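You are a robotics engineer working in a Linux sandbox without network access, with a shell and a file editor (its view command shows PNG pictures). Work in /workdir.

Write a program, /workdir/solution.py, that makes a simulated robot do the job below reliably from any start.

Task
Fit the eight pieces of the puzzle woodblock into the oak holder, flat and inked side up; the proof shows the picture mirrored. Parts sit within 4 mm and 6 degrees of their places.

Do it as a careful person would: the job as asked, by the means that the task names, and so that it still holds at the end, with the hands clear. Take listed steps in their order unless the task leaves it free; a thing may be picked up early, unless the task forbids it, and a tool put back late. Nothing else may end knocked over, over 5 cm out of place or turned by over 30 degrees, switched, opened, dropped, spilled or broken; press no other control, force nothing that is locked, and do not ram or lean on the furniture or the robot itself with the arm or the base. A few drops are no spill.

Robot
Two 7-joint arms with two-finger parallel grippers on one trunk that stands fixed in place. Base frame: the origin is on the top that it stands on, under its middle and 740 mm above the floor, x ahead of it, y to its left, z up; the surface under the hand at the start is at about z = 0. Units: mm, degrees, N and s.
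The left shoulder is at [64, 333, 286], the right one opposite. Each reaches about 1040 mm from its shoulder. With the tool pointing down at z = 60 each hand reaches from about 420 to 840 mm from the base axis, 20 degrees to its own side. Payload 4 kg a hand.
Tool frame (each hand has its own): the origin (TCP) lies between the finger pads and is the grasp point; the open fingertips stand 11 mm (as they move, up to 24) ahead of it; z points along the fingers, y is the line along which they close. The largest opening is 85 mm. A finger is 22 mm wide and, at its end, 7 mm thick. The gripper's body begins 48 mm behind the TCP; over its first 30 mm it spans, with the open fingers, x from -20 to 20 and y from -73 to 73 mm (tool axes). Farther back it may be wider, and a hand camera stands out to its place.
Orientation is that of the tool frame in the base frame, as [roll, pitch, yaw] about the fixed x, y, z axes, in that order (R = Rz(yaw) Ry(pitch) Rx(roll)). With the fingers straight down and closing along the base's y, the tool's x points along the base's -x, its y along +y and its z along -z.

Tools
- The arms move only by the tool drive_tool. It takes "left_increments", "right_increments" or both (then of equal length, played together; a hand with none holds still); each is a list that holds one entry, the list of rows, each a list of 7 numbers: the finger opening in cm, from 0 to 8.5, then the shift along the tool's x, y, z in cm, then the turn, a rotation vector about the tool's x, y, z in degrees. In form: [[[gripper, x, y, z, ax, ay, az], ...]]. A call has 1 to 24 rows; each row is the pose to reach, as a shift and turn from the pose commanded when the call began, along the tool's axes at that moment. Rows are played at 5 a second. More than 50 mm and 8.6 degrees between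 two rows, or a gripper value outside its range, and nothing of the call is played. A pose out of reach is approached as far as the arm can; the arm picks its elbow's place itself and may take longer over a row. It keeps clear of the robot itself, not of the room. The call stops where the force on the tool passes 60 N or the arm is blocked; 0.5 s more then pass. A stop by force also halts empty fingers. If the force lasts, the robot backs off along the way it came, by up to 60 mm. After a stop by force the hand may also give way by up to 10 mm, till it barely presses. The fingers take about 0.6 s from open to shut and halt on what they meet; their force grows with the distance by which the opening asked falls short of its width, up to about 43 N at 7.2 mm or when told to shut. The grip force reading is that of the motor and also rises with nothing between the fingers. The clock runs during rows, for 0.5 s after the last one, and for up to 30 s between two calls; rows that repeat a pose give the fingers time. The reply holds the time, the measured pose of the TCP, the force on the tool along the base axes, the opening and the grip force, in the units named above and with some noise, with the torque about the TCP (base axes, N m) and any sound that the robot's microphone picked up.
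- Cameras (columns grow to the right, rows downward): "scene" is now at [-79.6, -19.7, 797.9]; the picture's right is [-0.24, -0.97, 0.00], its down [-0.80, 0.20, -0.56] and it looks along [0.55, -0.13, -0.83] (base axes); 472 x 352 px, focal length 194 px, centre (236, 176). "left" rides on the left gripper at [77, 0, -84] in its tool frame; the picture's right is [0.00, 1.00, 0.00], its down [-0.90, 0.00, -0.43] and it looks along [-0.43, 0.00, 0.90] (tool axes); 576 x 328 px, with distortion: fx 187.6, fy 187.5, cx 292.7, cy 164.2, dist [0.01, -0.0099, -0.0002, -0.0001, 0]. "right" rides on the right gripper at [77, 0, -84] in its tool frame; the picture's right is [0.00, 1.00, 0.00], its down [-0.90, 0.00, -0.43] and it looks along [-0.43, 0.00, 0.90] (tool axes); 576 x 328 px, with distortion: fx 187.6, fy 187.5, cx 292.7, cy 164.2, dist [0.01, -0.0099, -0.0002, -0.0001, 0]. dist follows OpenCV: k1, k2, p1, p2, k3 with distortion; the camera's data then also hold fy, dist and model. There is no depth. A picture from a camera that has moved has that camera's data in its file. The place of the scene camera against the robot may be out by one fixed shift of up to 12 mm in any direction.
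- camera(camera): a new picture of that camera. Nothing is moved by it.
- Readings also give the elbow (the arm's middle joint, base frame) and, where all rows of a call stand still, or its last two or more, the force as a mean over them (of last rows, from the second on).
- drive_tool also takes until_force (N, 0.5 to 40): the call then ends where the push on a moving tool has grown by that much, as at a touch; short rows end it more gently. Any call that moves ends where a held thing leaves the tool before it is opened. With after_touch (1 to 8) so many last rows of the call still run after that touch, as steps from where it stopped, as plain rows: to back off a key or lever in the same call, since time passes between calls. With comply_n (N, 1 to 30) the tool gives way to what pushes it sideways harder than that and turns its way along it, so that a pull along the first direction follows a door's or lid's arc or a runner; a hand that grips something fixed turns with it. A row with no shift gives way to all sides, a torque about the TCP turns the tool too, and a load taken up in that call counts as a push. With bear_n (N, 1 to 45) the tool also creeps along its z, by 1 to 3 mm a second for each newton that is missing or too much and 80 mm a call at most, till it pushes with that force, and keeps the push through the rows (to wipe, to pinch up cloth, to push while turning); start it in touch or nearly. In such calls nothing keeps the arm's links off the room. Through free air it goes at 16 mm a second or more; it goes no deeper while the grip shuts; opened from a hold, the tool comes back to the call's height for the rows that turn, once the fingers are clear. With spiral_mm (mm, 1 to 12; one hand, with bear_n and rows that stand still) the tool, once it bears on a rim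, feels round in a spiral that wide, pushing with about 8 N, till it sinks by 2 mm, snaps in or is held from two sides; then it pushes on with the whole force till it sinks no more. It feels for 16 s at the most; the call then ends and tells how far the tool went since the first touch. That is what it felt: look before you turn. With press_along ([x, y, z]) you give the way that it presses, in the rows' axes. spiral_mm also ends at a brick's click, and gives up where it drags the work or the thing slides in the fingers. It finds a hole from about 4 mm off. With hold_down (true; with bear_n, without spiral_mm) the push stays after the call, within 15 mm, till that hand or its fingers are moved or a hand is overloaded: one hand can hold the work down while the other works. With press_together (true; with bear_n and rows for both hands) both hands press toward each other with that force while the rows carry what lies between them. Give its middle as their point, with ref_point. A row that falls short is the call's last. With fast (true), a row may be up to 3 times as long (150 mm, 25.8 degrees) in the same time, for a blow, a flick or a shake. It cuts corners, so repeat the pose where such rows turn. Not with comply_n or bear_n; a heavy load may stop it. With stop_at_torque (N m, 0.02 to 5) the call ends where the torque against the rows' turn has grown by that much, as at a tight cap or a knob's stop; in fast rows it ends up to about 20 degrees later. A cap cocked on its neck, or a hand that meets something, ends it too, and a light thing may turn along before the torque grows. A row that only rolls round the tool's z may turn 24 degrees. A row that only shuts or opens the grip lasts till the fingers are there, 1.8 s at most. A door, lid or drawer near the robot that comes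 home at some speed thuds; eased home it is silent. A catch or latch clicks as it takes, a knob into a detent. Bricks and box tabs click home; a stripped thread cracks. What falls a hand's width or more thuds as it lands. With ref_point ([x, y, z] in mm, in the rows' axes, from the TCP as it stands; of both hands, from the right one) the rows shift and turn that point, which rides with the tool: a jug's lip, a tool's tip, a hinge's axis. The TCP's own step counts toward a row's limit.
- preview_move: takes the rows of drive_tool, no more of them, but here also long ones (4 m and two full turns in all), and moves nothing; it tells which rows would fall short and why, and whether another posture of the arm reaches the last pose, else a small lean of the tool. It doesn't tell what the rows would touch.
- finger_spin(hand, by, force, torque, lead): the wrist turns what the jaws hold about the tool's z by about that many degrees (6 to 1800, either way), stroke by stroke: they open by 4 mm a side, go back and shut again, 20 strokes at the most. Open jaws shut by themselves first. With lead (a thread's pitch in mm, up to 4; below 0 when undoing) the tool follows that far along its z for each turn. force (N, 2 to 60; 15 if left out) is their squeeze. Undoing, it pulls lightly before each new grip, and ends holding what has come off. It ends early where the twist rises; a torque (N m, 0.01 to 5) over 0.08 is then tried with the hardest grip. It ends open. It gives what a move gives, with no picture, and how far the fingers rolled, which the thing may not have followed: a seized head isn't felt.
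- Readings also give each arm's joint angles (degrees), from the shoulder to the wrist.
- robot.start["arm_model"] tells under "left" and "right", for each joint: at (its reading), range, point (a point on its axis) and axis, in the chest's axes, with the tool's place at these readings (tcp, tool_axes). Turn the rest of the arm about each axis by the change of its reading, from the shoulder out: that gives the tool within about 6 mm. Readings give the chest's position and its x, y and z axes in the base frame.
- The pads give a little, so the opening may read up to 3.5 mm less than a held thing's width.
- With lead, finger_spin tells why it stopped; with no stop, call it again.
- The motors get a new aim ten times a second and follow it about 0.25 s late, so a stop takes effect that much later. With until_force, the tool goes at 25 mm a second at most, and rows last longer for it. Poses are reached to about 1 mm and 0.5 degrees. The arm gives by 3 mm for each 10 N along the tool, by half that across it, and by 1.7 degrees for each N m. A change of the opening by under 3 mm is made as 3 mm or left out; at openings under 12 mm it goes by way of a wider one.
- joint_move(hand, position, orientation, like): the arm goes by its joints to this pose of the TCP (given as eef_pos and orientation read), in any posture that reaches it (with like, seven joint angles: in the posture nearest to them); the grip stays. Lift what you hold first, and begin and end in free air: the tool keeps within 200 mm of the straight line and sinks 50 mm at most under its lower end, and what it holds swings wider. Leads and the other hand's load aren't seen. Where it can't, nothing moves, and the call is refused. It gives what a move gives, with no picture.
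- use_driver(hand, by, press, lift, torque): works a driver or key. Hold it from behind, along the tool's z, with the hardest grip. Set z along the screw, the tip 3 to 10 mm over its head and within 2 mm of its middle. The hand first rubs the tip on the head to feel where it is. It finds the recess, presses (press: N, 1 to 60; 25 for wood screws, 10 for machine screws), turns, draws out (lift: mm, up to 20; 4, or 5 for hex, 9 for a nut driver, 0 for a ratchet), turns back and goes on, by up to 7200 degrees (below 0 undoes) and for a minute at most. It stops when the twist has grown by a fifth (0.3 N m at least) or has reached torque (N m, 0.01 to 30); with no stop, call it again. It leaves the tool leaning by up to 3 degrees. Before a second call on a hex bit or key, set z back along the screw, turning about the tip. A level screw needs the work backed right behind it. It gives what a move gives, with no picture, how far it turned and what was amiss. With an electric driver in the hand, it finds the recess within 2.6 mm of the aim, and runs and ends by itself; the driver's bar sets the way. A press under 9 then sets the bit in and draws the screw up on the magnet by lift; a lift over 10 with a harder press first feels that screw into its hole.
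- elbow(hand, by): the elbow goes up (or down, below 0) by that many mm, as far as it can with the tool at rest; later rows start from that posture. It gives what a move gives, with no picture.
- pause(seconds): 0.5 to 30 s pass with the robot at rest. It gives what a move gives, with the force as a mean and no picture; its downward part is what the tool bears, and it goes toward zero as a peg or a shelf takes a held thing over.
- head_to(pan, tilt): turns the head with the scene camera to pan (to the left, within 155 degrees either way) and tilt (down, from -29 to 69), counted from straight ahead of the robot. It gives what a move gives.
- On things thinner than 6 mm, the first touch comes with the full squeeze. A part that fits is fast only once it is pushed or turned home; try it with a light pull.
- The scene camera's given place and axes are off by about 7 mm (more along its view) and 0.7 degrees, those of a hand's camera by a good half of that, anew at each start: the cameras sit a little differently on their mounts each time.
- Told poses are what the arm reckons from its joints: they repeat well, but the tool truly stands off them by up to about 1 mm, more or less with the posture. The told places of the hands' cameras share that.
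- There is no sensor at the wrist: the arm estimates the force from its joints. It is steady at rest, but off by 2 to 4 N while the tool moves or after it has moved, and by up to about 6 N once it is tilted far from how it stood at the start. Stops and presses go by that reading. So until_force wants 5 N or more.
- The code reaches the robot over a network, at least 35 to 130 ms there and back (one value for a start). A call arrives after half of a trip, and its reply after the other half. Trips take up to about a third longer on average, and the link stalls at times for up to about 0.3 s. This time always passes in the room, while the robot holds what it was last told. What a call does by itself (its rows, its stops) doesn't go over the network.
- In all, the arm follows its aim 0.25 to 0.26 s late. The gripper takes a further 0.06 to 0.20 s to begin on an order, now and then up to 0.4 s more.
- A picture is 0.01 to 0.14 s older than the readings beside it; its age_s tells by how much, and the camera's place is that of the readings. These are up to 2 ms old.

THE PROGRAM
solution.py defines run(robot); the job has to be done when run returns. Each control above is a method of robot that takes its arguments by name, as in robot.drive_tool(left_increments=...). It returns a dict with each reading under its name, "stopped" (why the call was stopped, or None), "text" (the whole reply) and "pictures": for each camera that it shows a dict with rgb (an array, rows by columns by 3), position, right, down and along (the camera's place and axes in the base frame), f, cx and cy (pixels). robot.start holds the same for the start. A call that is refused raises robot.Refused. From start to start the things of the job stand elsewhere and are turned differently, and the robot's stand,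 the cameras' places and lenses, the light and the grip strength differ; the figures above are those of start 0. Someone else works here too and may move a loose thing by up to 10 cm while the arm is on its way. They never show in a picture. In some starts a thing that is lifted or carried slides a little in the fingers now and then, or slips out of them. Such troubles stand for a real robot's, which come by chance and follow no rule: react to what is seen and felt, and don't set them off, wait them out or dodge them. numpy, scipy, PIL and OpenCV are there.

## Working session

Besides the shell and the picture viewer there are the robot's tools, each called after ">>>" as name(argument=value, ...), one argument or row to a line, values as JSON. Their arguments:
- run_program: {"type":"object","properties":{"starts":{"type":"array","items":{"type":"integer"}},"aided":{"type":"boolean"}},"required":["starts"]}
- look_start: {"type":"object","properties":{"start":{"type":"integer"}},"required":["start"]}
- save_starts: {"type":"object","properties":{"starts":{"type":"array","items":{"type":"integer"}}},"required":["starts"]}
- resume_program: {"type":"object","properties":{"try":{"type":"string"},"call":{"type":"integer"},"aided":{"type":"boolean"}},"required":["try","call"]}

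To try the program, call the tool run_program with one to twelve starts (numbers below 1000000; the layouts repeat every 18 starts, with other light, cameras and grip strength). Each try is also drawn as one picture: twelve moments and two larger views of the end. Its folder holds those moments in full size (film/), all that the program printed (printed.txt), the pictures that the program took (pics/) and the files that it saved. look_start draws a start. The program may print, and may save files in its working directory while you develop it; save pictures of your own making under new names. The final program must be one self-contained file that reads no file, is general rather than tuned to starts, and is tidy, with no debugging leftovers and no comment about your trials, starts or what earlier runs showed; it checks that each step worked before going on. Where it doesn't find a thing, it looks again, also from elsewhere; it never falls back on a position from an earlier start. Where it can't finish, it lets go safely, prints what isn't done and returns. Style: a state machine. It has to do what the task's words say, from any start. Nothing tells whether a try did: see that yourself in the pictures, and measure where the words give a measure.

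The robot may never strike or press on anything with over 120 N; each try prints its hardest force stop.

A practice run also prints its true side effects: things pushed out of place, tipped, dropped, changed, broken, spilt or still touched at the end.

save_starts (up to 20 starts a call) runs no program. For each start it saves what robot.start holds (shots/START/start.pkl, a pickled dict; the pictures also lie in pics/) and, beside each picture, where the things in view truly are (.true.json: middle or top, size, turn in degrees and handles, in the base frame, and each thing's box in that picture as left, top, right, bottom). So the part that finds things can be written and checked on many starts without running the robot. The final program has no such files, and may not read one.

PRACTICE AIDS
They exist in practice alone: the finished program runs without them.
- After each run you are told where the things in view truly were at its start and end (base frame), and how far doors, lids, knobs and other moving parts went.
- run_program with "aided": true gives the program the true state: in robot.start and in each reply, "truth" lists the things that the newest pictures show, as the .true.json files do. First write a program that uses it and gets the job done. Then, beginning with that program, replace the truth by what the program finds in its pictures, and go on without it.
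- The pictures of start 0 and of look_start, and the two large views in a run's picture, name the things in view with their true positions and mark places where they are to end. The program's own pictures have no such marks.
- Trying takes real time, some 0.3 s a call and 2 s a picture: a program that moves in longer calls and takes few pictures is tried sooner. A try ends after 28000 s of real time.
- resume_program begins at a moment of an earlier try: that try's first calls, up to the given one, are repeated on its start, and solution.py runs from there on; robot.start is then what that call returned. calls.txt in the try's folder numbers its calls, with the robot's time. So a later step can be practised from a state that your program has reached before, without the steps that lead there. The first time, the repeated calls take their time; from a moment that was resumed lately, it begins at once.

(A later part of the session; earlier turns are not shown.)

```bash
cd /workdir && cat src/70_job.py src/90_dev.py
```

```text
# ----------------------------------------------------------------- the job

class State(Enum):
    SURVEY = auto()
    CHOOSE = auto()
    FIND = auto()
    PICK = auto()
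    CARRY = auto()
    INSERT = auto()
    VERIFY = auto()
    PRESS = auto()
    SET_ASIDE = auto()
    RECOVER = auto()
    INSPECT = auto()
    FINISH = auto()
    DONE = auto()


class Job:
    """The state machine: each state is the method of its name and returns the next state."""

    MOST_SETBACKS, MOST_PRESSES, MOST_STEPS = 8, 6, 500

    def __init__(self, robot):
        self.robot = robot
        self.arms = [Arm(robot, "left"), Arm(robot, "right")]
        self.head_lens = Lens(robot.start["pictures"]["scene"]["rgb"])
        self.work = self.arm = self.colour = self.grasp = self.in_hand = None
        self.setbacks = dict.fromkeys([None, *FITTING], 0)
        self.tried, self.stations, self.visited = [], [], []
        self.presses = dict.fromkeys(FITTING, 0)
        self.asides = 0
        self.its_turn = self.felt_flat = self.inspected = False

    def run(self):
        state = State.SURVEY
        for step in itertools.count():
            if state is State.DONE:
                return
            if step == self.MOST_STEPS:
                state = State.FINISH
            try:
                state = getattr(self, state.name.lower())()
            except (Setback, self.robot.Refused) as trouble:
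                print(f"{state.name} {self.colour or ''}: {trouble}")
                self.setbacks[self.colour] += 1
                hopeless = self.work is None or self.setbacks[self.colour] > self.MOST_SETBACKS + 2
                state = State.FINISH if hopeless else State.RECOVER

    # Shared steps.

    @property
    def shape(self):
        return PIECES[self.colour]

    def held(self):
        return Body(self.shape, self.arm.pose @ self.in_hand)

    def travel(self, goal):
        load = None if self.in_hand is None else carry_points(self.in_hand, self.shape.points[::6])
        self.arm.follow(self.work.route(self.arm, goal, load))
        self.arm.raise_elbow()

    def park(self):
        if self.arm is not None:
            self.travel(self.arm.park_pose())
            self.arm = None

    def use(self, arm):
        """Hands the work over to this arm; the other waits out of its way."""
        if arm is not self.arm:
            self.park()
            self.arm = arm
        if not arm.lens.calibrated:
            self.calibrate()

    def view_from_above(self, point, height, twist):
        vantage = self.work.vantage(self.arm, point, height, twist)
        if vantage is None:
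            raise Setback(f"the {self.arm.name} camera can't be brought there")
        self.arm.grip = 85.0
        self.travel(vantage[1])
        return self.arm.look()

    def look_at(self, point, height):
        """A hand's picture of a point, by the arm that suits it best; None if neither gets there."""
        options = []
        for arm in self.arms:
            vantage = self.work.vantage(arm, point, height, arm.twist)
            if vantage is not None:
                awkward = max(0, abs(arm.polar(point)[0] - 470) - 200) / 10
                options.append((vantage[0] + awkward + 4 * (arm is not self.arm) + 4 * (not arm.lens.calibrated), arm))
        if not options:
            return None
        self.use(min(options, key=lambda option: option[0])[1])
        return self.view_from_above(point, height, self.arm.twist)

    def head_view(self):
        return View(self.robot.camera(camera="scene")["pictures"]["scene"], self.head_lens)

    def calibrate(self):
        """Learns how the hand's camera sits on its mount, from pictures of the holder from several sides."""
        work, lens, views = self.work, self.arm.lens, []
        first = not any(arm.lens.calibrated for arm in self.arms)
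        for height, twist in ((160, 0), (100, 90), (130, 0), (100, -90)):
            view = self.view_from_above(work.holder.place, height, twist)
            pose = find_holder(view, work)
            if pose is None:
                self.sight_holder()
                raise Setback("the holder is not where it was seen")
            bias = pose[:3, 3] - work.holder.place
            if first and not views and np.linalg.norm(bias) < 45:
                work.proof.pose, work.board.pose = rigid(bias) @ work.proof.pose, rigid(bias) @ work.board.pose
            shift_holder(work, pose)
            views.append(view)
        holder = Body(HOLDER, work.holder.pose)
        doubts = {lens: (5, 5, 5, 0.4, 0.4, 0.4), holder: FLAT, **{view: (0.3, 0.3, 0.3, 0.1, 0.1, 0.1) for view in views}}
        edges = adjust([(view, holder) for view in views], doubts, WIDE_REACHES, list(work.fitted.values()))
        if min(measured.support() for measured in edges) < FAIR_FIT or max(
                np.linalg.norm(view.pose[:3, 3]) for view in views) > 2:
            lens.pose = np.eye(4)
            raise Setback("the pictures of the holder don't agree")
        lens.calibrated = True
        shift_holder(work, holder.pose)
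        for view in views[::2]:
            observe(view, work)

    def sight_holder(self):
        """Looks for a holder that has gone astray with the head camera."""
        self.park()
        last = self.work.holder.pose
        for _, pose in matches(self.head_view(), HOLDER, last[:3, 3], 300, RIM_Z, 1):
            shift_holder(self.work, turned_like(pose, last))

    def best_grasp(self, body, may_set_aside=True, may_fit=True):
        """(cost, arm, grasp, whether it also serves to fit the piece) of the best way to take it, or None."""
        def strain(ease):
            return 0.15 * max(0.0, 25 - ease)

        best, colour = None, body.shape.colour
        for grasp, arm in sorted(itertools.product(GRASPS[colour], self.arms), key=lambda pair: pair[0].cost):
            if best is not None and grasp.cost > best[0]:
                break
            ease = self.work.picking_ease(arm, body, grasp)
            if ease < 0:
                continue
            cost = grasp.cost + strain(ease) + 2 * (arm is not self.arm) + 3 * (not arm.lens.calibrated)
            cost += abs(arm.posture(body.pose @ grasp.tool)[2] - arm.twist) / 120
            cost += sum(3 * (other is grasp) + 3 * (other.lean == grasp.lean) for by, other in self.tried if by is arm)
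            ways = [(cost + 10 + 4 * self.asides, False)] if may_set_aside else []
            ease = self.work.fitting_ease(arm, body.shape, grasp)
            if may_fit and ease >= 0:
                ways.append((cost + strain(ease) + 0.9 * abs(grasp.lean) + 4 * bool(grasp.lean), True))
            for total, fits in ways:
                if best is None or total < best[0]:
                    best = (total, arm, grasp, fits)
        return best

    def see_held(self, view):
        body = track_held(view, self.shape, self.in_hand) if self.arm.opening > 12 else None
        if body is None:
            raise Setback("the piece is not seen in the fingers")
        self.in_hand = inverse(true_tool(view)) @ body.pose
        return body

    def see_over_holder(self):
        """Measures the held piece against the holder."""
        view = self.arm.look()
        if not track_holder(view, self.work, [self.see_held(view)]):
            raise Setback("the holder is not seen under the piece")
        return self.see_held(view)

    def aim_for(self, body, pose, bottom):
        """The aim that brings the held piece, level, to this pose in the holder, with its bottom so high."""
        goal = self.work.holder.pose @ level(pose[0], pose[1], bottom + THICKNESS - RIM_Z, pose[2])
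        return goal @ inverse(body.pose) @ self.arm.aim

    def may_press(self):
        return (self.presses[self.colour] < self.MOST_PRESSES
                and in_place(self.work.loose[self.colour], self.work.holder, NEAR_HOME))

    def let_go(self, pose):
        """Opens the fingers a little and draws them back; notes where the piece was left."""
        self.work.loose[self.colour] = Body(self.shape, pose)
        self.arm.set_grip(self.arm.opening + 9)
        self.in_hand = None
        self.arm.move(backed(self.arm.aim, 14), step=5)
        self.arm.grip = 85.0 if self.arm.aim[2, 2] < -0.99 else self.arm.grip
        self.arm.move(self.arm.within_reach(raised(self.arm.aim, 50)))

    def put_down(self):
        """Lowers the held piece till it rests on what lies below, and lets go of it."""
        for _ in range(3):
            bottom = self.held().rim()[:, 2].min() - THICKNESS
            if bottom < 1 or (self.arm.feel(raised(self.arm.aim, -bottom - 2), 7) < BOARD_Z + 4):
                break
        self.let_go(self.held().pose)

    # States.

    def survey(self):
        """Clears the head camera's view and finds the holder, the proof and the board."""
        for arm in self.arms:
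            lifted = raised(arm.aim, max(0, PARK_Z - arm.aim[2, 3]))
            arm.follow(arm.path([lifted, arm.park_pose()], 40))
            arm.raise_elbow()
        for gaze in (None, (0, 60), (35, 58), (-35, 58), (0, 40)):
            if gaze:
                self.robot.head_to(pan=gaze[0], tilt=gaze[1])
            view = self.head_view()
            for score, pose in matches(view, HOLDER, np.array([420.0, 0.0]), 480, RIM_Z, 1):
                proof = Proof.find(view, pose[:3, 3]) if score > 0.5 else None
                if proof is not None:
                    holder = Body(HOLDER, turned_like(pose, proof.pose))
                    self.work = Workplace(self.arms, holder, proof, Board(view, holder))
                    self.work.hints = {colour: sightings(view, shape, self.work) for colour, shape in PIECES.items()}
                    return State.CHOOSE
        raise Setback("the holder and the proof were not found")

    def choose(self):
        """Takes up the next piece. One that lies on the holder comes first, then one that crowds the pocket."""
        work = self.work
        waiting = [colour for colour in FITTING
                   if colour not in work.fitted and self.setbacks[colour] < self.MOST_SETBACKS]
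        if not waiting:
            self.colour = None
            return State.FINISH if self.inspected or self.setbacks[None] > 3 else State.INSPECT
        in_the_way = [colour for colour in waiting if colour in work.loose and work.on_holder(work.loose[colour])]
        colour = (in_the_way + waiting)[0]
        if colour != self.colour:
            self.tried, self.asides = [], 0
        self.colour, self.its_turn, self.inspected = colour, colour == waiting[0], False
        if colour not in work.loose:
            self.stations, self.visited = None, []
            return State.FIND
        if self.its_turn and self.may_press():
            return State.PRESS
        pocket = work.pocket(self.shape)
        if self.its_turn and pocket.clearance(pocket.entry()) < 0.7:
            for other in pocket.crowding():
                if other in work.fitted and self.presses[other] < self.MOST_PRESSES - 2:
                    self.colour, work.loose[other] = other, work.fitted.pop(other)
                    return State.PRESS
        return State.PICK

    def find(self):
        """Looks where the piece was sighted, then with the head camera, then all over the board."""
        work, hints = self.work, self.work.hints[self.colour]
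        if self.colour in work.loose:
            return State.CHOOSE
        while hints and any(np.linalg.norm(hints[0] - place) < 30 for place in self.visited):
            hints.pop(0)
        if hints:
            place, height = hints.pop(0), 120
        elif self.stations is None:
            self.park()
            view = self.head_view()
            hints += sightings(view, self.shape, work)
            self.stations = sorted(work.board.grid(170, 45), key=lambda place: min(
                arm.polar(place)[0] for arm in self.arms))
            return State.FIND
        elif self.stations:
            place, height = self.stations.pop(0) + (0, 0, THICKNESS), 170
        else:
            self.setbacks[self.colour] += 3
            raise Setback("the piece was not found")
        if height < 170:
            self.visited.append(place)
        view = self.look_at(place, height)
        if view is not None:
            observe(view, work)
        return State.FIND

    def pick(self):
        """Looks from just above the grasp, goes down round the piece, looks again, grips and lifts."""
        work = self.work
        choice = self.best_grasp(work.loose[self.colour], may_fit=self.its_turn)
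        if choice is None:
            del work.loose[self.colour]
            raise Setback("there is no way to grasp the piece")
        _, arm, grasp, fits = choice
        self.use(arm)
        if self.colour not in work.loose:
            return State.CHOOSE
        self.tried.append((arm, grasp))
        arm.grip = grasp.opening
        self.travel(backed(work.loose[self.colour].pose @ grasp.tool, STANDOFF))

        if self.colour not in observe(arm.look(), work):
            work.loose.pop(self.colour, None)
            self.tried.pop()
            raise Setback("the piece is not where it was")
        body = work.loose[self.colour]
        goal = body.pose @ grasp.tool
        off = inverse(arm.aim) @ backed(goal, STANDOFF)
        if (np.linalg.norm(off[:3, 3]) > 15 or np.linalg.norm(turn_of(off)) > 10
                or work.picking_ease(arm, body, grasp) < 0):
            self.tried.pop()
            return State.PICK
        arm.move(backed(goal, 22))
        if arm.feel(goal, 8) > 1.5 and arm.feel(goal, 8) > 1.5:
            del work.loose[self.colour]
            raise Setback("the fingers met something on their way down")

        there = track_held(arm.look(), self.shape, inverse(arm.pose) @ body.pose)
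        if there is None or apart(there, body.pose) > 6:
            work.hints[self.colour] = [work.loose.pop(self.colour).place]
            self.tried.pop()
            raise Setback("the piece has moved")
        arm.set_grip(0)
        del work.loose[self.colour]
        self.grasp, self.in_hand = grasp, inverse(arm.pose) @ body.pose
        if abs(arm.opening + 1.5 - grasp.width) > 5:
            raise Setback("the grip is not as wide as the piece")
        arm.move(raised(arm.aim, CARRY_Z + THICKNESS - body.rim()[:, 2].min()), step=8)
        self.see_held(arm.look())
        self.tried.pop()
        return State.CARRY if fits else State.SET_ASIDE

    def carry(self):
        """Takes the piece, low over the board, to above its place."""
        goal = raised(self.work.holder.pose @ home_of(self.shape), CARRY_Z - FLOOR_Z) @ inverse(self.in_hand)
        if self.work.ease(self.arm, [goal], self.grasp.width) < 0:
            raise Setback("the piece can't be brought to its place as it is held")
        self.travel(goal)
        return State.INSERT

    def line_up(self):
        """Brings the held piece just over its pocket, by eye, till it has room to go down."""
< truncated lines 332-338 >
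...pocket is too tight")
            if (np.ptp(heights) < 3 and heights.min() < HOVER_Z + 2
                    and pocket.clearance(work.in_holder(body)) > min(room - 0.25 - 0.08 * attempt, 1.6)):
                return body
            if work.ease(arm, [goal], self.grasp.width) < -4:
                raise Setback("the piece can't be brought to its place as it is held")
            arm.follow(arm.line(raised(goal, 4 + np.ptp(heights)), 10) + [raised(goal, 2), goal])
        raise Setback("the piece could not be lined up")

    def insert(self):
        """Lowers the piece into its pocket till it or the fingers touch, and lets go."""
        arm = self.arm
        for tries_left in (2, 1, 0):
            body = self.line_up()
            arm.feel(raised(arm.aim, FLOOR_Z - 2.5 - (body.place[2] - THICKNESS)), 6, step=2)
            body = self.see_over_holder()
            bottom = body.rim()[:, 2] - THICKNESS
            if bottom.max() < SEATED_Z - 4 or not tries_left:
                break
            arm.move(raised(arm.aim, HOVER_Z + 4 - bottom.min()), step=4)
        self.let_go(levelled(body.pose, SEATED_Z))
        self.presses[self.colour], self.felt_flat = 0, False
        return State.VERIFY

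    def other_side(self, place):
        """A second picture of a place, from another side."""
        return self.view_from_above(place, 90, self.arm.twist - math.copysign(80, self.arm.twist))

    def see_in_holder(self, view):
        """The piece that was left in the holder, as the picture shows it, or None."""
        work, last = self.work, self.work.loose[self.colour]
        offset = inverse(work.holder.pose) @ levelled(last.pose, SEATED_Z)
        if not track_holder(view, work, [last]):
            return None
        seated = work.holder.pose @ offset
        best = best_fit(view, self.shape, [seated], FLAT, (8, *NEAR_REACHES))
        if best[0] < GOOD_FIT or not self.felt_flat:
            free = best_fit(view, self.shape, [seated], FREE, (8, *NEAR_REACHES))
            if max(best[0], free[0]) < GOOD_FIT:
                free = better(free, best_fit(view, self.shape, [seated, raised(seated, 9)], FREE, WIDE_REACHES))
            if free[0] > best[0] + 0.05 and not lies_flat(free[1]):
                best = free
        return best[1] if best[0] > FAIR_FIT else None

    def verify(self):
        """A piece counts as fitted once it was felt to lie flat and is seen snug at its place."""
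        work, way = self.work, FITTING[self.colour][0]
        body = self.see_in_holder(self.arm.look()) or self.see_in_holder(self.other_side(work.loose[self.colour].place))
        if body is None:
            work.hints[self.colour] = [work.loose.pop(self.colour).place]
            raise Setback("the piece is not seen in the holder")
        work.loose[self.colour] = body
        _, y, yaw = work.in_holder(body) - (*self.shape.home, 0)
        snug = (y * way[1] > -0.4 and abs(yaw) < 2.5) or self.presses[self.colour] > 2
        if self.felt_flat and lies_flat(body) and snug and in_place(body, work.holder, HOME):
            work.fitted[self.colour] = work.loose.pop(self.colour)
            print(f"{self.colour} is fitted")
            return State.CHOOSE
        if self.may_press():
            return State.PRESS
        raise Setback("the piece is not seated")

    def strokes(self, body):
        """The motions (x, y, yaw) of the pressing fingertips, along the holder's axes."""
        work, (way_x, way_y) = self.work, FITTING[self.colour][0]
        if not self.felt_flat:
            entry = work.pocket(self.shape).entry() - work.in_holder(body)
            downhill = np.array([*(inverse(work.holder.pose) @ body.pose)[:2, 2], 0])
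            return [entry + 3 * downhill / (np.linalg.norm(downhill) + 1e-6),
                    *(entry + leg for leg in ((0, 3, 0), (0, -3, 0), (3, 0, 0), (-3, 0, 0)))]
        home = (*self.shape.home, 0) - work.in_holder(body)
        legs = [(0, -5 * np.sign(way_y), 0)] if abs(home[2]) > 2 and np.linalg.norm(home[:2]) < 4 else []
        legs += [(0, 0, 0)] + [(2 * way_x, 0, 0)] * (way_x != 0) + [(2 * way_x, 3.5 * way_y, 0)] * (way_y != 0)
        return [home + leg for leg in legs]

    def press(self):
        """Feels the piece's top with the shut fingertips and drags it home, or off what it rests on."""
        work, body = self.work, self.work.loose[self.colour]
        spots = carry_points(body.pose, self.shape.interior[self.shape.distance(self.shape.interior) < -9])
        spot = body.place if lies_flat(body) else spots[np.argsort(spots[:, 2])[3 * len(spots) // 4]]
        options = [(option[0] + 6 * (arm is not self.arm), arm, option[1]) for arm in self.arms
                   for option in [work.pressing_pose(arm, spot)] if option]
        if not options:
            raise Setback("the piece can't be reached")
        _, arm, tool = min(options, key=lambda option: option[0])
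        self.use(arm)
        self.presses[self.colour] += 1
        arm.grip = 0.0
        self.travel(raised(tool, 30))
        arm.move(raised(tool, 9))
        touch = rigid((0, 0, SEATED_Z - spot[2])) @ tool
        self.felt_flat = abs(arm.feel(raised(touch, -5), 6, step=2) - 5) < 1.7

        pressed, start = raised(arm.aim, -2.7), work.holder.pose @ level(*work.in_holder(body)[:2], 0, 0)
        arm.drive(arm.line(pressed, 2) + [pressed])
        for x, y, yaw in self.strokes(body):
            goal = start @ level(x, y, 0, yaw) @ inverse(start) @ pressed
            if arm.drive(arm.line(goal, 2) + [goal]):
                break
        if self.felt_flat:
            body.pose = work.holder.pose @ home_of(self.shape)
        arm.move(raised(arm.aim, 12), step=6)
        arm.grip = 85.0
        arm.move(raised(tool, LOOK_RISE))
        return State.VERIFY

    def set_aside(self):
        """Lays the piece on a free part of the board, where it can be taken anew."""
        work, arm, here = self.work, self.arm, self.held().pose
        spots = [level(*place[:2], BOARD_Z + THICKNESS, yaw_of(here) + turn)
                 for place in work.board.grid(25, 35) for turn in range(-180, 180, 30)]
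        spots.sort(key=lambda spot: np.linalg.norm(spot[:2, 3] - here[:2, 3]) + abs(wrap(yaw_of(spot) - yaw_of(here)))
                   + np.linalg.norm(spot[:2, 3] - work.holder.place[:2]) / 2)
        self.asides += 1
        options = []
        for spot in spots:
            body, tool = Body(self.shape, spot), spot @ inverse(self.in_hand)
            rim = body.rim()
            if (work.board.distance(rim).max() > -15 or work.beyond_holder(rim).min() < 15
                    or any(other.distance(rim).min() < 15 for other in work.loose.values())
                    or any(body.distance([place])[0] < PIECES[colour].radius + 25 for colour, places in work.hints.items()
                           for place in places if colour != self.colour)
                    or work.ease(arm, [tool, backed(tool, STANDOFF), raised(tool, CARRY_Z)], self.grasp.opening) < 8
                    or work.finger_gap(body, self.grasp, tool) < 2):
                continue
            choice = self.best_grasp(body, may_set_aside=False)
            options.append(((choice[0] if choice else 100) + 0.05 * len(options), tool))
            if options[-1][0] < 5 or len(options) > 80:
                break
        if options:
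            self.travel(raised(min(options, key=lambda option: option[0])[1], CARRY_Z - BOARD_Z))
            if arm.opening < 12:
                raise Setback("the piece has slipped out")
        self.put_down()
        return State.CHOOSE

    def recover(self):
        """Gets the hand empty and clear after a setback."""
        arm = self.arm
        if arm is None:
            return State.CHOOSE
        if self.in_hand is not None:
            body = self.held()
            arm.set_grip(0)
            if arm.opening > 12 and self.setbacks[self.colour] <= self.MOST_SETBACKS:
                arm.move(raised(arm.aim, max(0, CARRY_Z + THICKNESS - body.rim()[:, 2].min())), step=8)
                return State.SET_ASIDE
            if arm.opening > 12:
                self.put_down()
            self.in_hand = None
            self.work.loose.pop(self.colour, None)
            self.work.hints[self.colour] = [np.array([*body.place[:2], BOARD_Z + THICKNESS])]
        if arm.aim[2, 3] < 90:
            arm.move(backed(arm.aim, 30))
        return State.CHOOSE

    def inspect(self):
        """Looks at the whole block; a piece that is out of place is taken up again."""
        work = self.work
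        view = self.look_at(work.holder.place, 110)
        if view is None or not track_holder(view, work):
            self.sight_holder()
            raise Setback("the holder is not seen")
        for colour, support in examine([view, self.other_side(work.holder.place)], work).items():
            if support < FAIR_FIT or not in_place(work.fitted[colour], work.holder, HOME):
                print(f"{colour} is out of place")
                work.hints[colour] = [work.fitted.pop(colour).place]
                self.setbacks[colour] += 2
        self.inspected = True
        return State.CHOOSE

    def finish(self):
        """Lets go of what is held, takes the hand away and tells what isn't done."""
        for step in (self.put_down, self.park)[self.in_hand is None:]:
            try:
                step()
            except (Setback, self.robot.Refused) as trouble:
                print(f"FINISH: {trouble}")
        missing = [colour for colour in FITTING if self.work is None or colour not in self.work.fitted]
        print("Not fitted: " + ", ".join(missing) if missing else "All eight pieces lie in the holder.")
        return State.DONE


def run(robot):
    Job(robot).run()


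# ---- development tail
import pickle, sys, traceback, io, base64
np.set_printoptions(precision=2, suppress=True, linewidth=200)
import builtins
TRACE = []
def note(*a):
    TRACE.append(' '.join(map(str, a)))
    if LOUD: builtins.print(*a)
def print(*a):
    note(*a)
    if not LOUD and not a[0].endswith('is fitted'): builtins.print(*a)
LOUD = __name__ == 'dev'
def slim(r):
    r = dict(r)
    r['pictures'] = {c: {k: v for k, v in p.items() if k != 'rgb'} for c, p in (r.get('pictures') or {}).items()}
    return r
class Recorder:
    def __init__(s, robot):
        s.r, s.start, s.Refused, s.log, s.t, s.snaps = robot, robot.start, robot.Refused, [], 0, []
    def __getattr__(s, name):
        def call(**kw):
            try: r = getattr(s.r, name)(**kw)
            except s.Refused as e:
                s.log.append((name, kw, str(e))); raise
            s.log.append((name, kw, slim(r))); s.t = r.get('t', s.t)
            if r.get('stopped'): note('      #%d stop: %s' % (len(s.log), r['stopped'][:90]))
            return r
        return call
def trace(robot):
    g = globals()
    def spy(owner, name, show):
        f = owner[name] if isinstance(owner, dict) else getattr(owner, name)
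        def w(*a, **k):
            r = f(*a, **k); m = show(r, *a, **k)
            if m: note('      #%d' % len(robot.log), name, m)
            return r
        if isinstance(owner, dict): owner[name] = w
        else: setattr(owner, name, w)
    def P(p): return '(%.1f %.1f %.1f yaw %.1f tilt %.1f)' % (*p[:3, 3], yaw_of(p), tilt_of(p))
    g['P'] = P
    def state(name):
        f = getattr(Job, name)
        def w(self):
            note('#%d t=%.0f %s %s %s' % (len(robot.log), robot.t, name.upper(), self.colour, self.arm.name if self.arm else '')); robot.snaps.append((len(robot.log), name, freeze(self))); return f(self)
        setattr(Job, name, w)
    for st in State:
        if st is not State.DONE: state(st.name.lower())
    spy(g, 'best_fit', lambda r, v, sh, gs, d, re, *a: '%s n%d r%d merit %.2f %s' % (sh.colour, len(gs), re[0], r[0], P(r[1].pose) if r[1] else '') if r[0] < .8 and len(gs) and re[0] else None)
    spy(g, 'observe', lambda r, v, w: ' '.join(c + P(w.loose[c].pose) for c in r) or '-')
    spy(Job, 'calibrate', lambda r, j: '%s %s %s holder %s' % (j.arm.name, j.arm.lens.pose[:3, 3], turn_of(j.arm.lens.pose), P(j.work.holder.pose)))
    spy(Job, 'best_grasp', lambda r, j, b, may_set_aside=True, **k: may_set_aside and (r and 'cost %.1f %s lean %d roll %d w %.1f at %s fits %s twist %.0f' % (r[0], r[1].name, r[2].lean, r[2].roll, r[2].width, r[2].tool[:2, 3], r[3], r[1].posture(b.pose @ r[2].tool)[2]) or 'none'))
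    def over(b, j):
        p = j.work.pocket(j.shape); e = p.entry(); z = b.rim()[:, 2] - 18; at = j.work.in_holder(b)
        d = j.grasp.tool @ j.in_hand
        return 'at %s entry %s clear %.2f of %.2f bottom %.1f..%.1f inhand %s %s' % (at - p.home, e - p.home, p.clearance(at), p.clearance(e), z.min(), z.max(), d[:3, 3].round(1), turn_of(d).round(1))
    spy(Job, 'see_over_holder', over)
    spy(Job, 'see_in_holder', lambda b, j, v: 'none' if b is None else '%s z %.1f..%.1f felt %s holder %s' % (j.work.in_holder(b) - (*b.shape.home, 0), b.rim()[:, 2].min(), b.rim()[:, 2].max(), j.felt_flat, P(j.work.holder.pose)))
    spy(g, 'examine', lambda r, v, w: ' '.join('%s %.2f %s' % (c[:3], s, (w.in_holder(w.fitted[c]) - (*PIECES[c].home, 0)).round(1)) for c, s in r.items()))
    spy(Arm, 'feel', lambda r, a, *k, **kk: 'left %.1f z %.1f' % (r, a.pose[2, 3]))
KINDS = dict(Arm=Arm, Lens=Lens, Body=Body, Workplace=Workplace, Proof=Proof, Board=Board)
def freeze(job):
    class Pk(pickle.Pickler):
        def persistent_id(s, o):
            if isinstance(o, Recorder): return ('robot', 0)
            if isinstance(o, Shape): return ('shape', o.colour)
            if isinstance(o, Grasp): return ('grasp', next((c, i) for c, gs in GRASPS.items() for i, x in enumerate(gs) if x is o))
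            if isinstance(o, type) and o in KINDS.values(): return ('kind', o.__name__)
        def reducer_override(s, o):
            return (type(o).__new__, (type(o),), o.__dict__) if type(o) in KINDS.values() else NotImplemented
    b = io.BytesIO(); Pk(b).dump(job.__dict__); return b.getvalue()
def thaw(data, robot):
    class Un(pickle.Unpickler):
        def persistent_load(s, p):
            k, v = p
            return robot if k == 'robot' else KINDS[v] if k == 'kind' else GRASPS[v[0]][v[1]] if k == 'grasp' else PIECES.get(v, HOLDER)
    job = Job.__new__(Job); job.__dict__.update(Un(io.BytesIO(data)).load()); return job
RESUME = None
def run(robot):
    rec = Recorder(robot); trace(rec)
    try:
        if RESUME:
            job = thaw(base64.b64decode(RESUME[1]), rec)
            for k, v in RESUME[2].items(): job.__dict__.setdefault(k, v)
            job.survey = lambda: State[RESUME[0].upper()]
            if 'experiment' in globals(): experiment(job)
            else: job.run()
        else: Job(rec).run()
    except Exception: traceback.print_exc(file=sys.stdout)
    finally:
        if type(robot).__name__ != 'Fake': open('trace.txt', 'w').write('\n'.join(TRACE) + '\n'); pickle.dump((slim(robot.start), rec.log, rec.snaps), open('log.pkl', 'wb'))
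```

```bash
cd /workdir && cat src/50_plan.py src/60_track.py; sed -n 328,342p src/70_job.py
```

```text
# ---------------------------------------------------------------- planning

# The order of fitting. For each piece: the way it is slid home, how deep the fingertips take it,
# and its grips as (offset from its middle along the pads, turn of the pads), the best first.
FITTING = {
    "red": ((-1, -1), 7.5, ((-20, 0), (-10, 0))),
    "blue": ((1, -1), 7.5, ((22, 0), (-19, 0))),
    "pink": ((1, 1), 7.5, ((22, 0), (-13, 0))),
    "yellow": ((-1, 1), 7.5, ((-9, 0), (23, 0))),
    "orange": ((0, 0.4), 6.5, ((0, 90), (0, 19), (0, -37), (0, 78), (0, 102))),
    "green": ((0, 1), 6.5, ((-4, 0), (-12, 0))),
    "purple": ((0, 1), 6.5, ((9, 0), (18, 0))),
    "teal": ((0, 0), 6.0, ((-2, 0), (48, 0), (-39, 0))),
}
PAD_HALF, FINGER_ROOM = 11, 9
STANDOFF, CARRY_Z, HOVER_Z, LOOK_RISE = 45, 44, 35, 60


class Grasp:
    """A way to hold a piece; `tool` is the tool's pose in the piece's frame."""

    def __init__(self, shape, offset, turn, depth, flip, lean, roll, rank):
        frame = level(0, 0, 0, turn)
        local = carry_points(inverse(frame), shape.points)
        across = local[np.abs(local[:, 0] - offset) < PAD_HALF, 1]
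        self.width, self.lean, self.roll = float(np.ptp(across)), lean, roll
        self.opening = self.width + 2 * FINGER_ROOM
        tips = frame @ level(offset, (across.min() + across.max()) / 2, -depth - abs(lean) / 20 - abs(roll) / 6, flip)
        self.tool = backed(tips @ DOWN @ rigid(turn=(roll, lean, 0)), tip_ahead(self.width))
        camera_beyond = inverse(self.tool)[0, 3] < -5
        self.cost = 1.5 * rank + 0.1 * abs(lean) + 0.6 * abs(roll) + camera_beyond

    def fingers(self):
        """Points of the fingers' lower ends, from shut to open, in the tool frame."""
        ends = [(half + thick, tip_ahead(2 * half) - up) for half in (self.width / 2, self.opening / 2)
                for thick, up in ((0, 0), (3.5, 0), (7, 0), (12, 11), (12, 25))]
        return np.array([(x, side * y, z) for x in (-11, -4, 4, 11) for side in (1, -1) for y, z in ends])


GRASPS = {colour: [Grasp(PIECES[colour], offset, turn, depth, flip, lean, roll, rank)
                   for rank, (offset, turn) in enumerate(grips) for flip in (0, 180)
                   for lean in (0, -10, 10, -20, 20, -30, 30) for roll in (0, -6, 6, -12, 12)]
          for colour, (_, depth, grips) in FITTING.items()}


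def home_of(shape):
    """A piece's seated pose in the holder's frame."""
    return level(*shape.home, SEATED_Z - RIM_Z, 0)


class Pocket:
    """The room left for one piece in the holder; poses are (x, y, yaw) in the holder's frame."""

    def __init__(self, shape, holder, neighbours):
        self.shape, self.home = shape, np.array([*shape.home, 0.0])
        self.neighbours = [Body(body.shape, inverse(holder.pose) @ body.pose) for body in neighbours]
        self.lever = np.array([1, 1, math.radians(shape.radius)])

    def gaps(self, pose):
        """For each point of the outline, its gap to the holder's walls and to the nearest neighbour."""
        points = carry_points(level(pose[0], pose[1], 0, pose[2]), self.shape.points)
        walls = (np.array(OPENING_SIZE) / 2 - np.abs(points[:, :2])).min(1)
        return walls, np.min([body.distance(points) for body in self.neighbours] + [np.full(len(points), 50)], 0)

    def clearance(self, pose):
        return float(np.min(self.gaps(pose)))

    def entry(self):
        """The pose near its place at which the piece has the most room all round."""
        def misfits(x):
            crowding = np.exp(np.minimum(3 - np.concatenate(self.gaps(self.home + x - 1)), 6))
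            return np.r_[crowding, (x - 1) * self.lever * (0.6, 0.6, 2)]
        guesses = 1 + solid(np.mgrid[-4:5:2, -12:7:2].reshape(2, -1).T)
        guess = min(guesses, key=lambda x: (misfits(x) ** 2).sum())
        return self.home + optimize.least_squares(misfits, guess, diff_step=0.05).x - 1

    def crowding(self):
        """The colours of the neighbours that leave the piece little room at its place, the worst first."""
        points = carry_points(level(*self.home[:2], 0, 0), self.shape.points)
        gaps = {body.shape.colour: body.distance(points).min() for body in self.neighbours}
        return sorted((colour for colour in gaps if gaps[colour] < 1), key=gaps.get)


class Workplace:
    """What is known of the things on the table, and where the hands may go."""

    def __init__(self, arms, holder, proof, board):
        self.arms, self.holder, self.proof, self.board = arms, holder, proof, board
        self.loose, self.fitted, self.hints = {}, {}, {colour: [] for colour in PIECES}

    def beyond_holder(self, points):
        return (np.abs(carry_points(inverse(self.holder.pose), points)[..., :2]) - np.array(HOLDER_SIZE) / 2).max(-1)

    def on_holder(self, body):
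        return self.beyond_holder(body.rim()).min() < -8

    def room(self, tool, opening, load=None):
        """Least spare distance of the hand and its load from the proof, the robot and the ground off the board."""
        spheres = hand_spheres(opening)
        if load is not None:
            spheres = np.vstack([spheres, np.column_stack([load, np.zeros(len(load))])])
        points = carry_points(tool, spheres[:, :3])
        posts = [(arm.shoulder[:2], 58) for arm in self.arms] + [((15, 0), 68)]
        gaps = [self.proof.distance(points) - 15, np.maximum(190 - self.board.distance(points), points[:, 2] - 230)]
        gaps += [np.linalg.norm(points[:, :2] - middle, axis=1) - radius for middle, radius in posts]
        return float((np.min(gaps, axis=0) - spheres[:, 3]).min())

    def ease(self, arm, tools, opening):
        """The least margin of reach and room over these poses; negative where one can't be taken."""
        slack = min(arm.slack(tool) for tool in tools)
        return slack if slack < 0 else min(slack, *(self.room(tool, opening) for tool in tools))

    def finger_gap(self, body, grasp, tool):
        """Least gap of the fingers from the holder and the other pieces; negative where they would hit."""
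        points = carry_points(tool, grasp.fingers())
        others = [self.holder, *self.fitted.values(), *self.loose.values()]
        gaps = [np.maximum(other.distance(points) - 2, 4 * (points[:, 2] - other.top_at(points)))
                for other in others if other.shape is not body.shape]
        return float(min(np.min(gaps), 4 * (points[:, 2].min() - 2)))

    def picking_ease(self, arm, body, grasp):
        tool = body.pose @ grasp.tool
        ease = self.ease(arm, [tool, backed(tool, STANDOFF), raised(tool, CARRY_Z)], grasp.opening)
        return ease if ease < 0 else min(ease, 4 * self.finger_gap(body, grasp, tool))

    def fitting_ease(self, arm, shape, grasp):
        if grasp.roll or abs(grasp.lean) > 20:
            return -1.0
        tool = self.holder.pose @ home_of(shape) @ grasp.tool
        return self.ease(arm, [tool, raised(tool, STANDOFF)], grasp.width) - 5

    def pocket(self, shape):
        return Pocket(shape, self.holder, [body for body in (*self.fitted.values(), *self.loose.values())
                                           if body.shape is not shape and self.on_holder(body)])

    def in_holder(self, body):
        """A body's (x, y, yaw) in the holder's frame."""
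        offset = inverse(self.holder.pose) @ body.pose
        return np.array([*offset[:2, 3], yaw_of(offset)])

    def pressing_pose(self, arm, point):
        """(cost, pose) of the best way for the shut fingertips to touch a point from above, or None."""
        options = []
        for turn in range(0, 360, 30):
            tool = backed(level(*point, yaw_of(self.holder.pose) + turn) @ DOWN, tip_ahead(0))
            ease = self.ease(arm, [tool, raised(tool, LOOK_RISE)], 85)
            if ease > 5:
                options.append((abs(arm.posture(tool)[2] - arm.twist) / 45 + 0.2 * max(0, 25 - ease), tool))
        return min(options, key=lambda option: option[0], default=None)

    def route(self, arm, goal, load=None):
        """Row poses of a free way to the goal: straight, else by way of the board's middle, else high."""
        def inward(tool):
            local = carry_points(inverse(self.board.pose), tool[:3, 3])
            return arm.within_reach(rigid(self.board.pose[:3, :3] @ (0, -20 - local[1], 0)) @ tool)

        def high(tool):
            return arm.within_reach(raised(tool, max(0, PARK_Z - tool[2, 3])))

        least_room = min(0, self.room(arm.aim, arm.grip or arm.opening, load) - 1)
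        for stops in ([], [inward(arm.aim)], [inward(goal)], [inward(arm.aim), inward(goal)],
                      [high(goal)], [high(arm.aim)], [high(arm.aim), high(goal)],
                      [inward(arm.aim), high(inward(arm.aim)), high(inward(goal)), inward(goal)]):
            poses = arm.path(stops + [goal], 40 if load is None else 28)
            if all(arm.NEAREST - 4 < arm.posture(pose)[0] < arm.FARTHEST + 6
                   and self.room(pose, arm.grip or arm.opening, load) >= least_room for pose in poses):
                return poses
        raise Setback(f"the {arm.name} arm has no free way")

    def vantage(self, arm, point, height, twist):
        """(cost, pose) of the best pose from which the hand's camera sees a point, or None."""
        radius, bearing = arm.polar(point)
        options = []
        for turn, shift in itertools.product(range(-135, 136, 15), range(-180, 181, 20)):
            tool = arm.upright(radius + shift, bearing, point[2] + height, turn)
            x, y, _ = carry_points(inverse(tool), point)
            ahead, aside = (x - 77) / (height + 84), y / (height + 84)
            if radius + shift > 100 and -1.1 < ahead < 0.1 and abs(aside) < 0.9:
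                options.append((abs(turn - twist) / 45 + ((ahead + 0.3) / 0.25) ** 2 + (aside / 0.4) ** 2, tool))
        return next((option for option in sorted(options, key=lambda option: option[0])
                     if self.ease(arm, [option[1]], 85) > 12), None)


# ---------------------------------------------------------------- tracking

FLAT, FREE = (10, 10, 0.01, 0.01, 0.01, 10), (10, 10, 6, 12, 12, 10)
VIEW_DOUBT = (1, 1, 1, 0.25, 0.25, 0.25)
NEAR_REACHES, WIDE_REACHES = (5, 2.5, 0, 0), (12, 8, 5, 3, 1.5, 0, 0)
GOOD_FIT, FAIR_FIT = 0.87, 0.62
HOME, NEAR_HOME = (3.3, 4.5), (25, 20)


def tilted_ways(pose, by=14):
    return [pose @ rigid(turn=turn) for turn in ((by, 0, 0), (-by, 0, 0), (0, by, 0), (0, -by, 0))]


def better(*fits):
    return max(fits, key=lambda fit: fit[0])


def find_piece(view, shape, place):
    """Searches round a place for the piece, lying level or tilted; returns (merit, body)."""
    guesses = [pose for _, pose in matches(view, shape, place, 45, BOARD_Z + THICKNESS, 3)]
    if guesses and shape.radius < 30:
        guesses = [guesses[0] @ level(0, 0, 0, turn) for turn in range(0, 360, 30)]
    best = best_fit(view, shape, guesses, FREE, WIDE_REACHES)
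    if guesses and best[0] < GOOD_FIT:
        start = guesses[0] if best[1] is None else levelled(best[1].pose)
        best = better(best, best_fit(view, shape, tilted_ways(start), FREE, WIDE_REACHES))
    return best


def settle(view, body):
    """A piece that lies level on the board or the table, within what can be seen, is taken to lie just so."""
    for height in (BOARD_Z + THICKNESS, THICKNESS):
        if np.abs(body.rim()[:, 2] - height).max() < 3:
            body.pose = levelled(body.pose, height)
            adjust([(view, body)], {body: FLAT}, (2, 0, 0))


def sightings(view, shape, work):
    """Places on or near the board that show a piece's colour; the proof's patches are left out."""
    card = np.float32(view.project(work.proof.corners()))
    return [place for place in blobs(view, shape, BOARD_Z + THICKNESS)
            if work.board.distance(place) < 140 and cv2.pointPolygonTest(card, view.project(place).tolist(), False) < 0]


def observe(view, work):
    """Brings the loose pieces near the hand up to date, and notes where the others may be."""
    def near(place):
        return np.linalg.norm(place[:2] - view.tool[:2, 3]) < 120 + view.tool[2, 3]

    seen = set()
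    for colour, shape in PIECES.items():
        if colour in work.fitted:
            continue
        old, places, best = work.loose.get(colour), sightings(view, shape, work), (0, None)
        if old is not None and near(old.place):
            best = best_fit(view, shape, [old.pose], FREE, NEAR_REACHES)
        for place in filter(near, places):
            if best[0] < GOOD_FIT:
                best = better(best, find_piece(view, shape, place))
        if best[0] > FAIR_FIT:
            settle(view, best[1])
            work.loose[colour], work.hints[colour] = best[1], []
            seen.add(colour)
            continue
        if old is not None:
            pixels = view.project(carry_points(old.pose, shape.interior))[None]
            shown = sample(view.clear(), pixels)
            if near(old.place) and shown.mean() > 0.4 and (sample(view.mask(colour), pixels) * shown).mean() < 0.2:
                del work.loose[colour]
        if colour not in work.loose:
            work.hints[colour] = places + work.hints[colour]
    return seen


def turned_like(pose, other):
    """Of the holder's two ways round, the one nearer to the other pose."""
    return pose @ level(0, 0, 0, 180 * (abs(wrap(yaw_of(pose) - yaw_of(other))) > 90))


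def find_holder(view, work, covers=()):
    """The holder's pose in a hand's picture; None if it doesn't show."""
    last = work.holder.pose
    doubt = (10, 10, 0.7 if view.lens.calibrated else 6, 0.3, 0.3, 10)

    def fit(guess, reaches):
        inside = [Body(body.shape, guess @ inverse(last) @ body.pose) for body in work.fitted.values()]
        return best_fit(view, HOLDER, [guess], doubt, reaches, [*inside, *covers])

    best = fit(last, (8, 4, 2, 0))
    if best[0] < 0.75:
        best = better(best, *(fit(turned_like(pose, last), WIDE_REACHES)
                              for _, pose in matches(view, HOLDER, last[:3, 3], 150, RIM_Z, 2)))
    return levelled(best[1].pose, RIM_Z) if best[0] > FAIR_FIT else None


def shift_holder(work, pose):
    motion = pose @ inverse(work.holder.pose)
    for body in (work.holder, *work.fitted.values()):
        body.pose = motion @ body.pose


def track_holder(view, work, covers=()):
    """Fits the holder and the pieces in it to a hand's picture; False if the holder doesn't show."""
    fitted = list(work.fitted.values())
    pose = find_holder(view, work, covers)
    if pose is None:
        return False
    shift_holder(work, pose)
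    doubts = {view: VIEW_DOUBT, **{body: (0.7, 0.7, 0.01, 0.01, 0.01, 0.7) for body in fitted}}
    adjust([(view, body) for body in (work.holder, *fitted)], doubts, (3, 0, 0), [*fitted, *covers])
    return True


def true_tool(view):
    """The tool's pose as the picture's own deviation has it."""
    return view.camera() @ inverse(view.told @ view.lens.pose) @ view.tool


def apart(body, pose):
    """The farthest that a point of a body's outline lies from where it would at this pose."""
    return float(np.linalg.norm(body.rim() - carry_points(pose, body.shape.points), axis=1).max())


def track_held(view, shape, in_hand):
    """The piece in the fingers, or None. Its height and tilt are taken as known unless it has plainly slid."""
    guess = true_tool(view) @ in_hand
    steady = (3, 3, 0.2, 0.3, 0.3, 3)
    merit, body = better(best_fit(view, shape, [guess], steady, (0, 0, 0)), best_fit(view, shape, [guess], steady, (6, 3, 0, 0)))
    if merit < 0.95:
        slid = best_fit(view, shape, [guess], (3, 3, 3, 3, 3, 3), (6, 3, 0, 0))
        if max(merit, slid[0]) < GOOD_FIT:
            slid = better(slid, best_fit(view, shape, [guess, *tilted_ways(guess)], FREE, (20, *WIDE_REACHES)))
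        if slid[0] > merit + 0.08:
            merit, body = slid
    return body if merit > FAIR_FIT else None


def examine(views, work):
    """Fits the pieces in the holder, lying flat, to pictures from several sides; returns each one's least support."""
    bodies = list(work.fitted.values())
    doubts = {**dict.fromkeys(views, VIEW_DOUBT), **dict.fromkeys(bodies, FLAT)}
    edges = adjust(list(itertools.product(views, [work.holder, *bodies])), doubts, NEAR_REACHES, bodies)
    return {body.shape.colour: min(measured.support() for measured in edges if measured.body is body)
            for body in bodies}


def lies_flat(body):
    return np.abs(body.rim()[:, 2] - SEATED_Z).max() < 3.2


def in_place(body, holder, within):
    """Whether a piece lies at its place, seen from above, within so many mm and degrees."""
    offset = inverse(holder.pose @ home_of(body.shape)) @ body.pose
    return np.linalg.norm(offset[:2, 3]) < within[0] and abs(yaw_of(offset)) < within[1]
        return State.INSERT

    def line_up(self):
        """Brings the held piece just over its pocket, by eye, till it has room to go down."""
        arm, work = self.arm, self.work
        for attempt in range(7):
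            body, pocket = self.see_over_holder(), work.pocket(self.shape)
            entry, heights = pocket.entry(), body.rim()[:, 2] - THICKNESS
            room, goal = pocket.clearance(entry), self.aim_for(body, entry, HOVER_Z)
            if room < (0.3 if self.setbacks[self.colour] < 2 else -0.5):
                raise Setback("the pocket is too tight")
            if (np.ptp(heights) < 3 and heights.min() < HOVER_Z + 2
                    and pocket.clearance(work.in_holder(body)) > min(room - 0.25 - 0.08 * attempt, 1.6)):
                return body
            if work.ease(arm, [goal], self.grasp.width) < -4:
```

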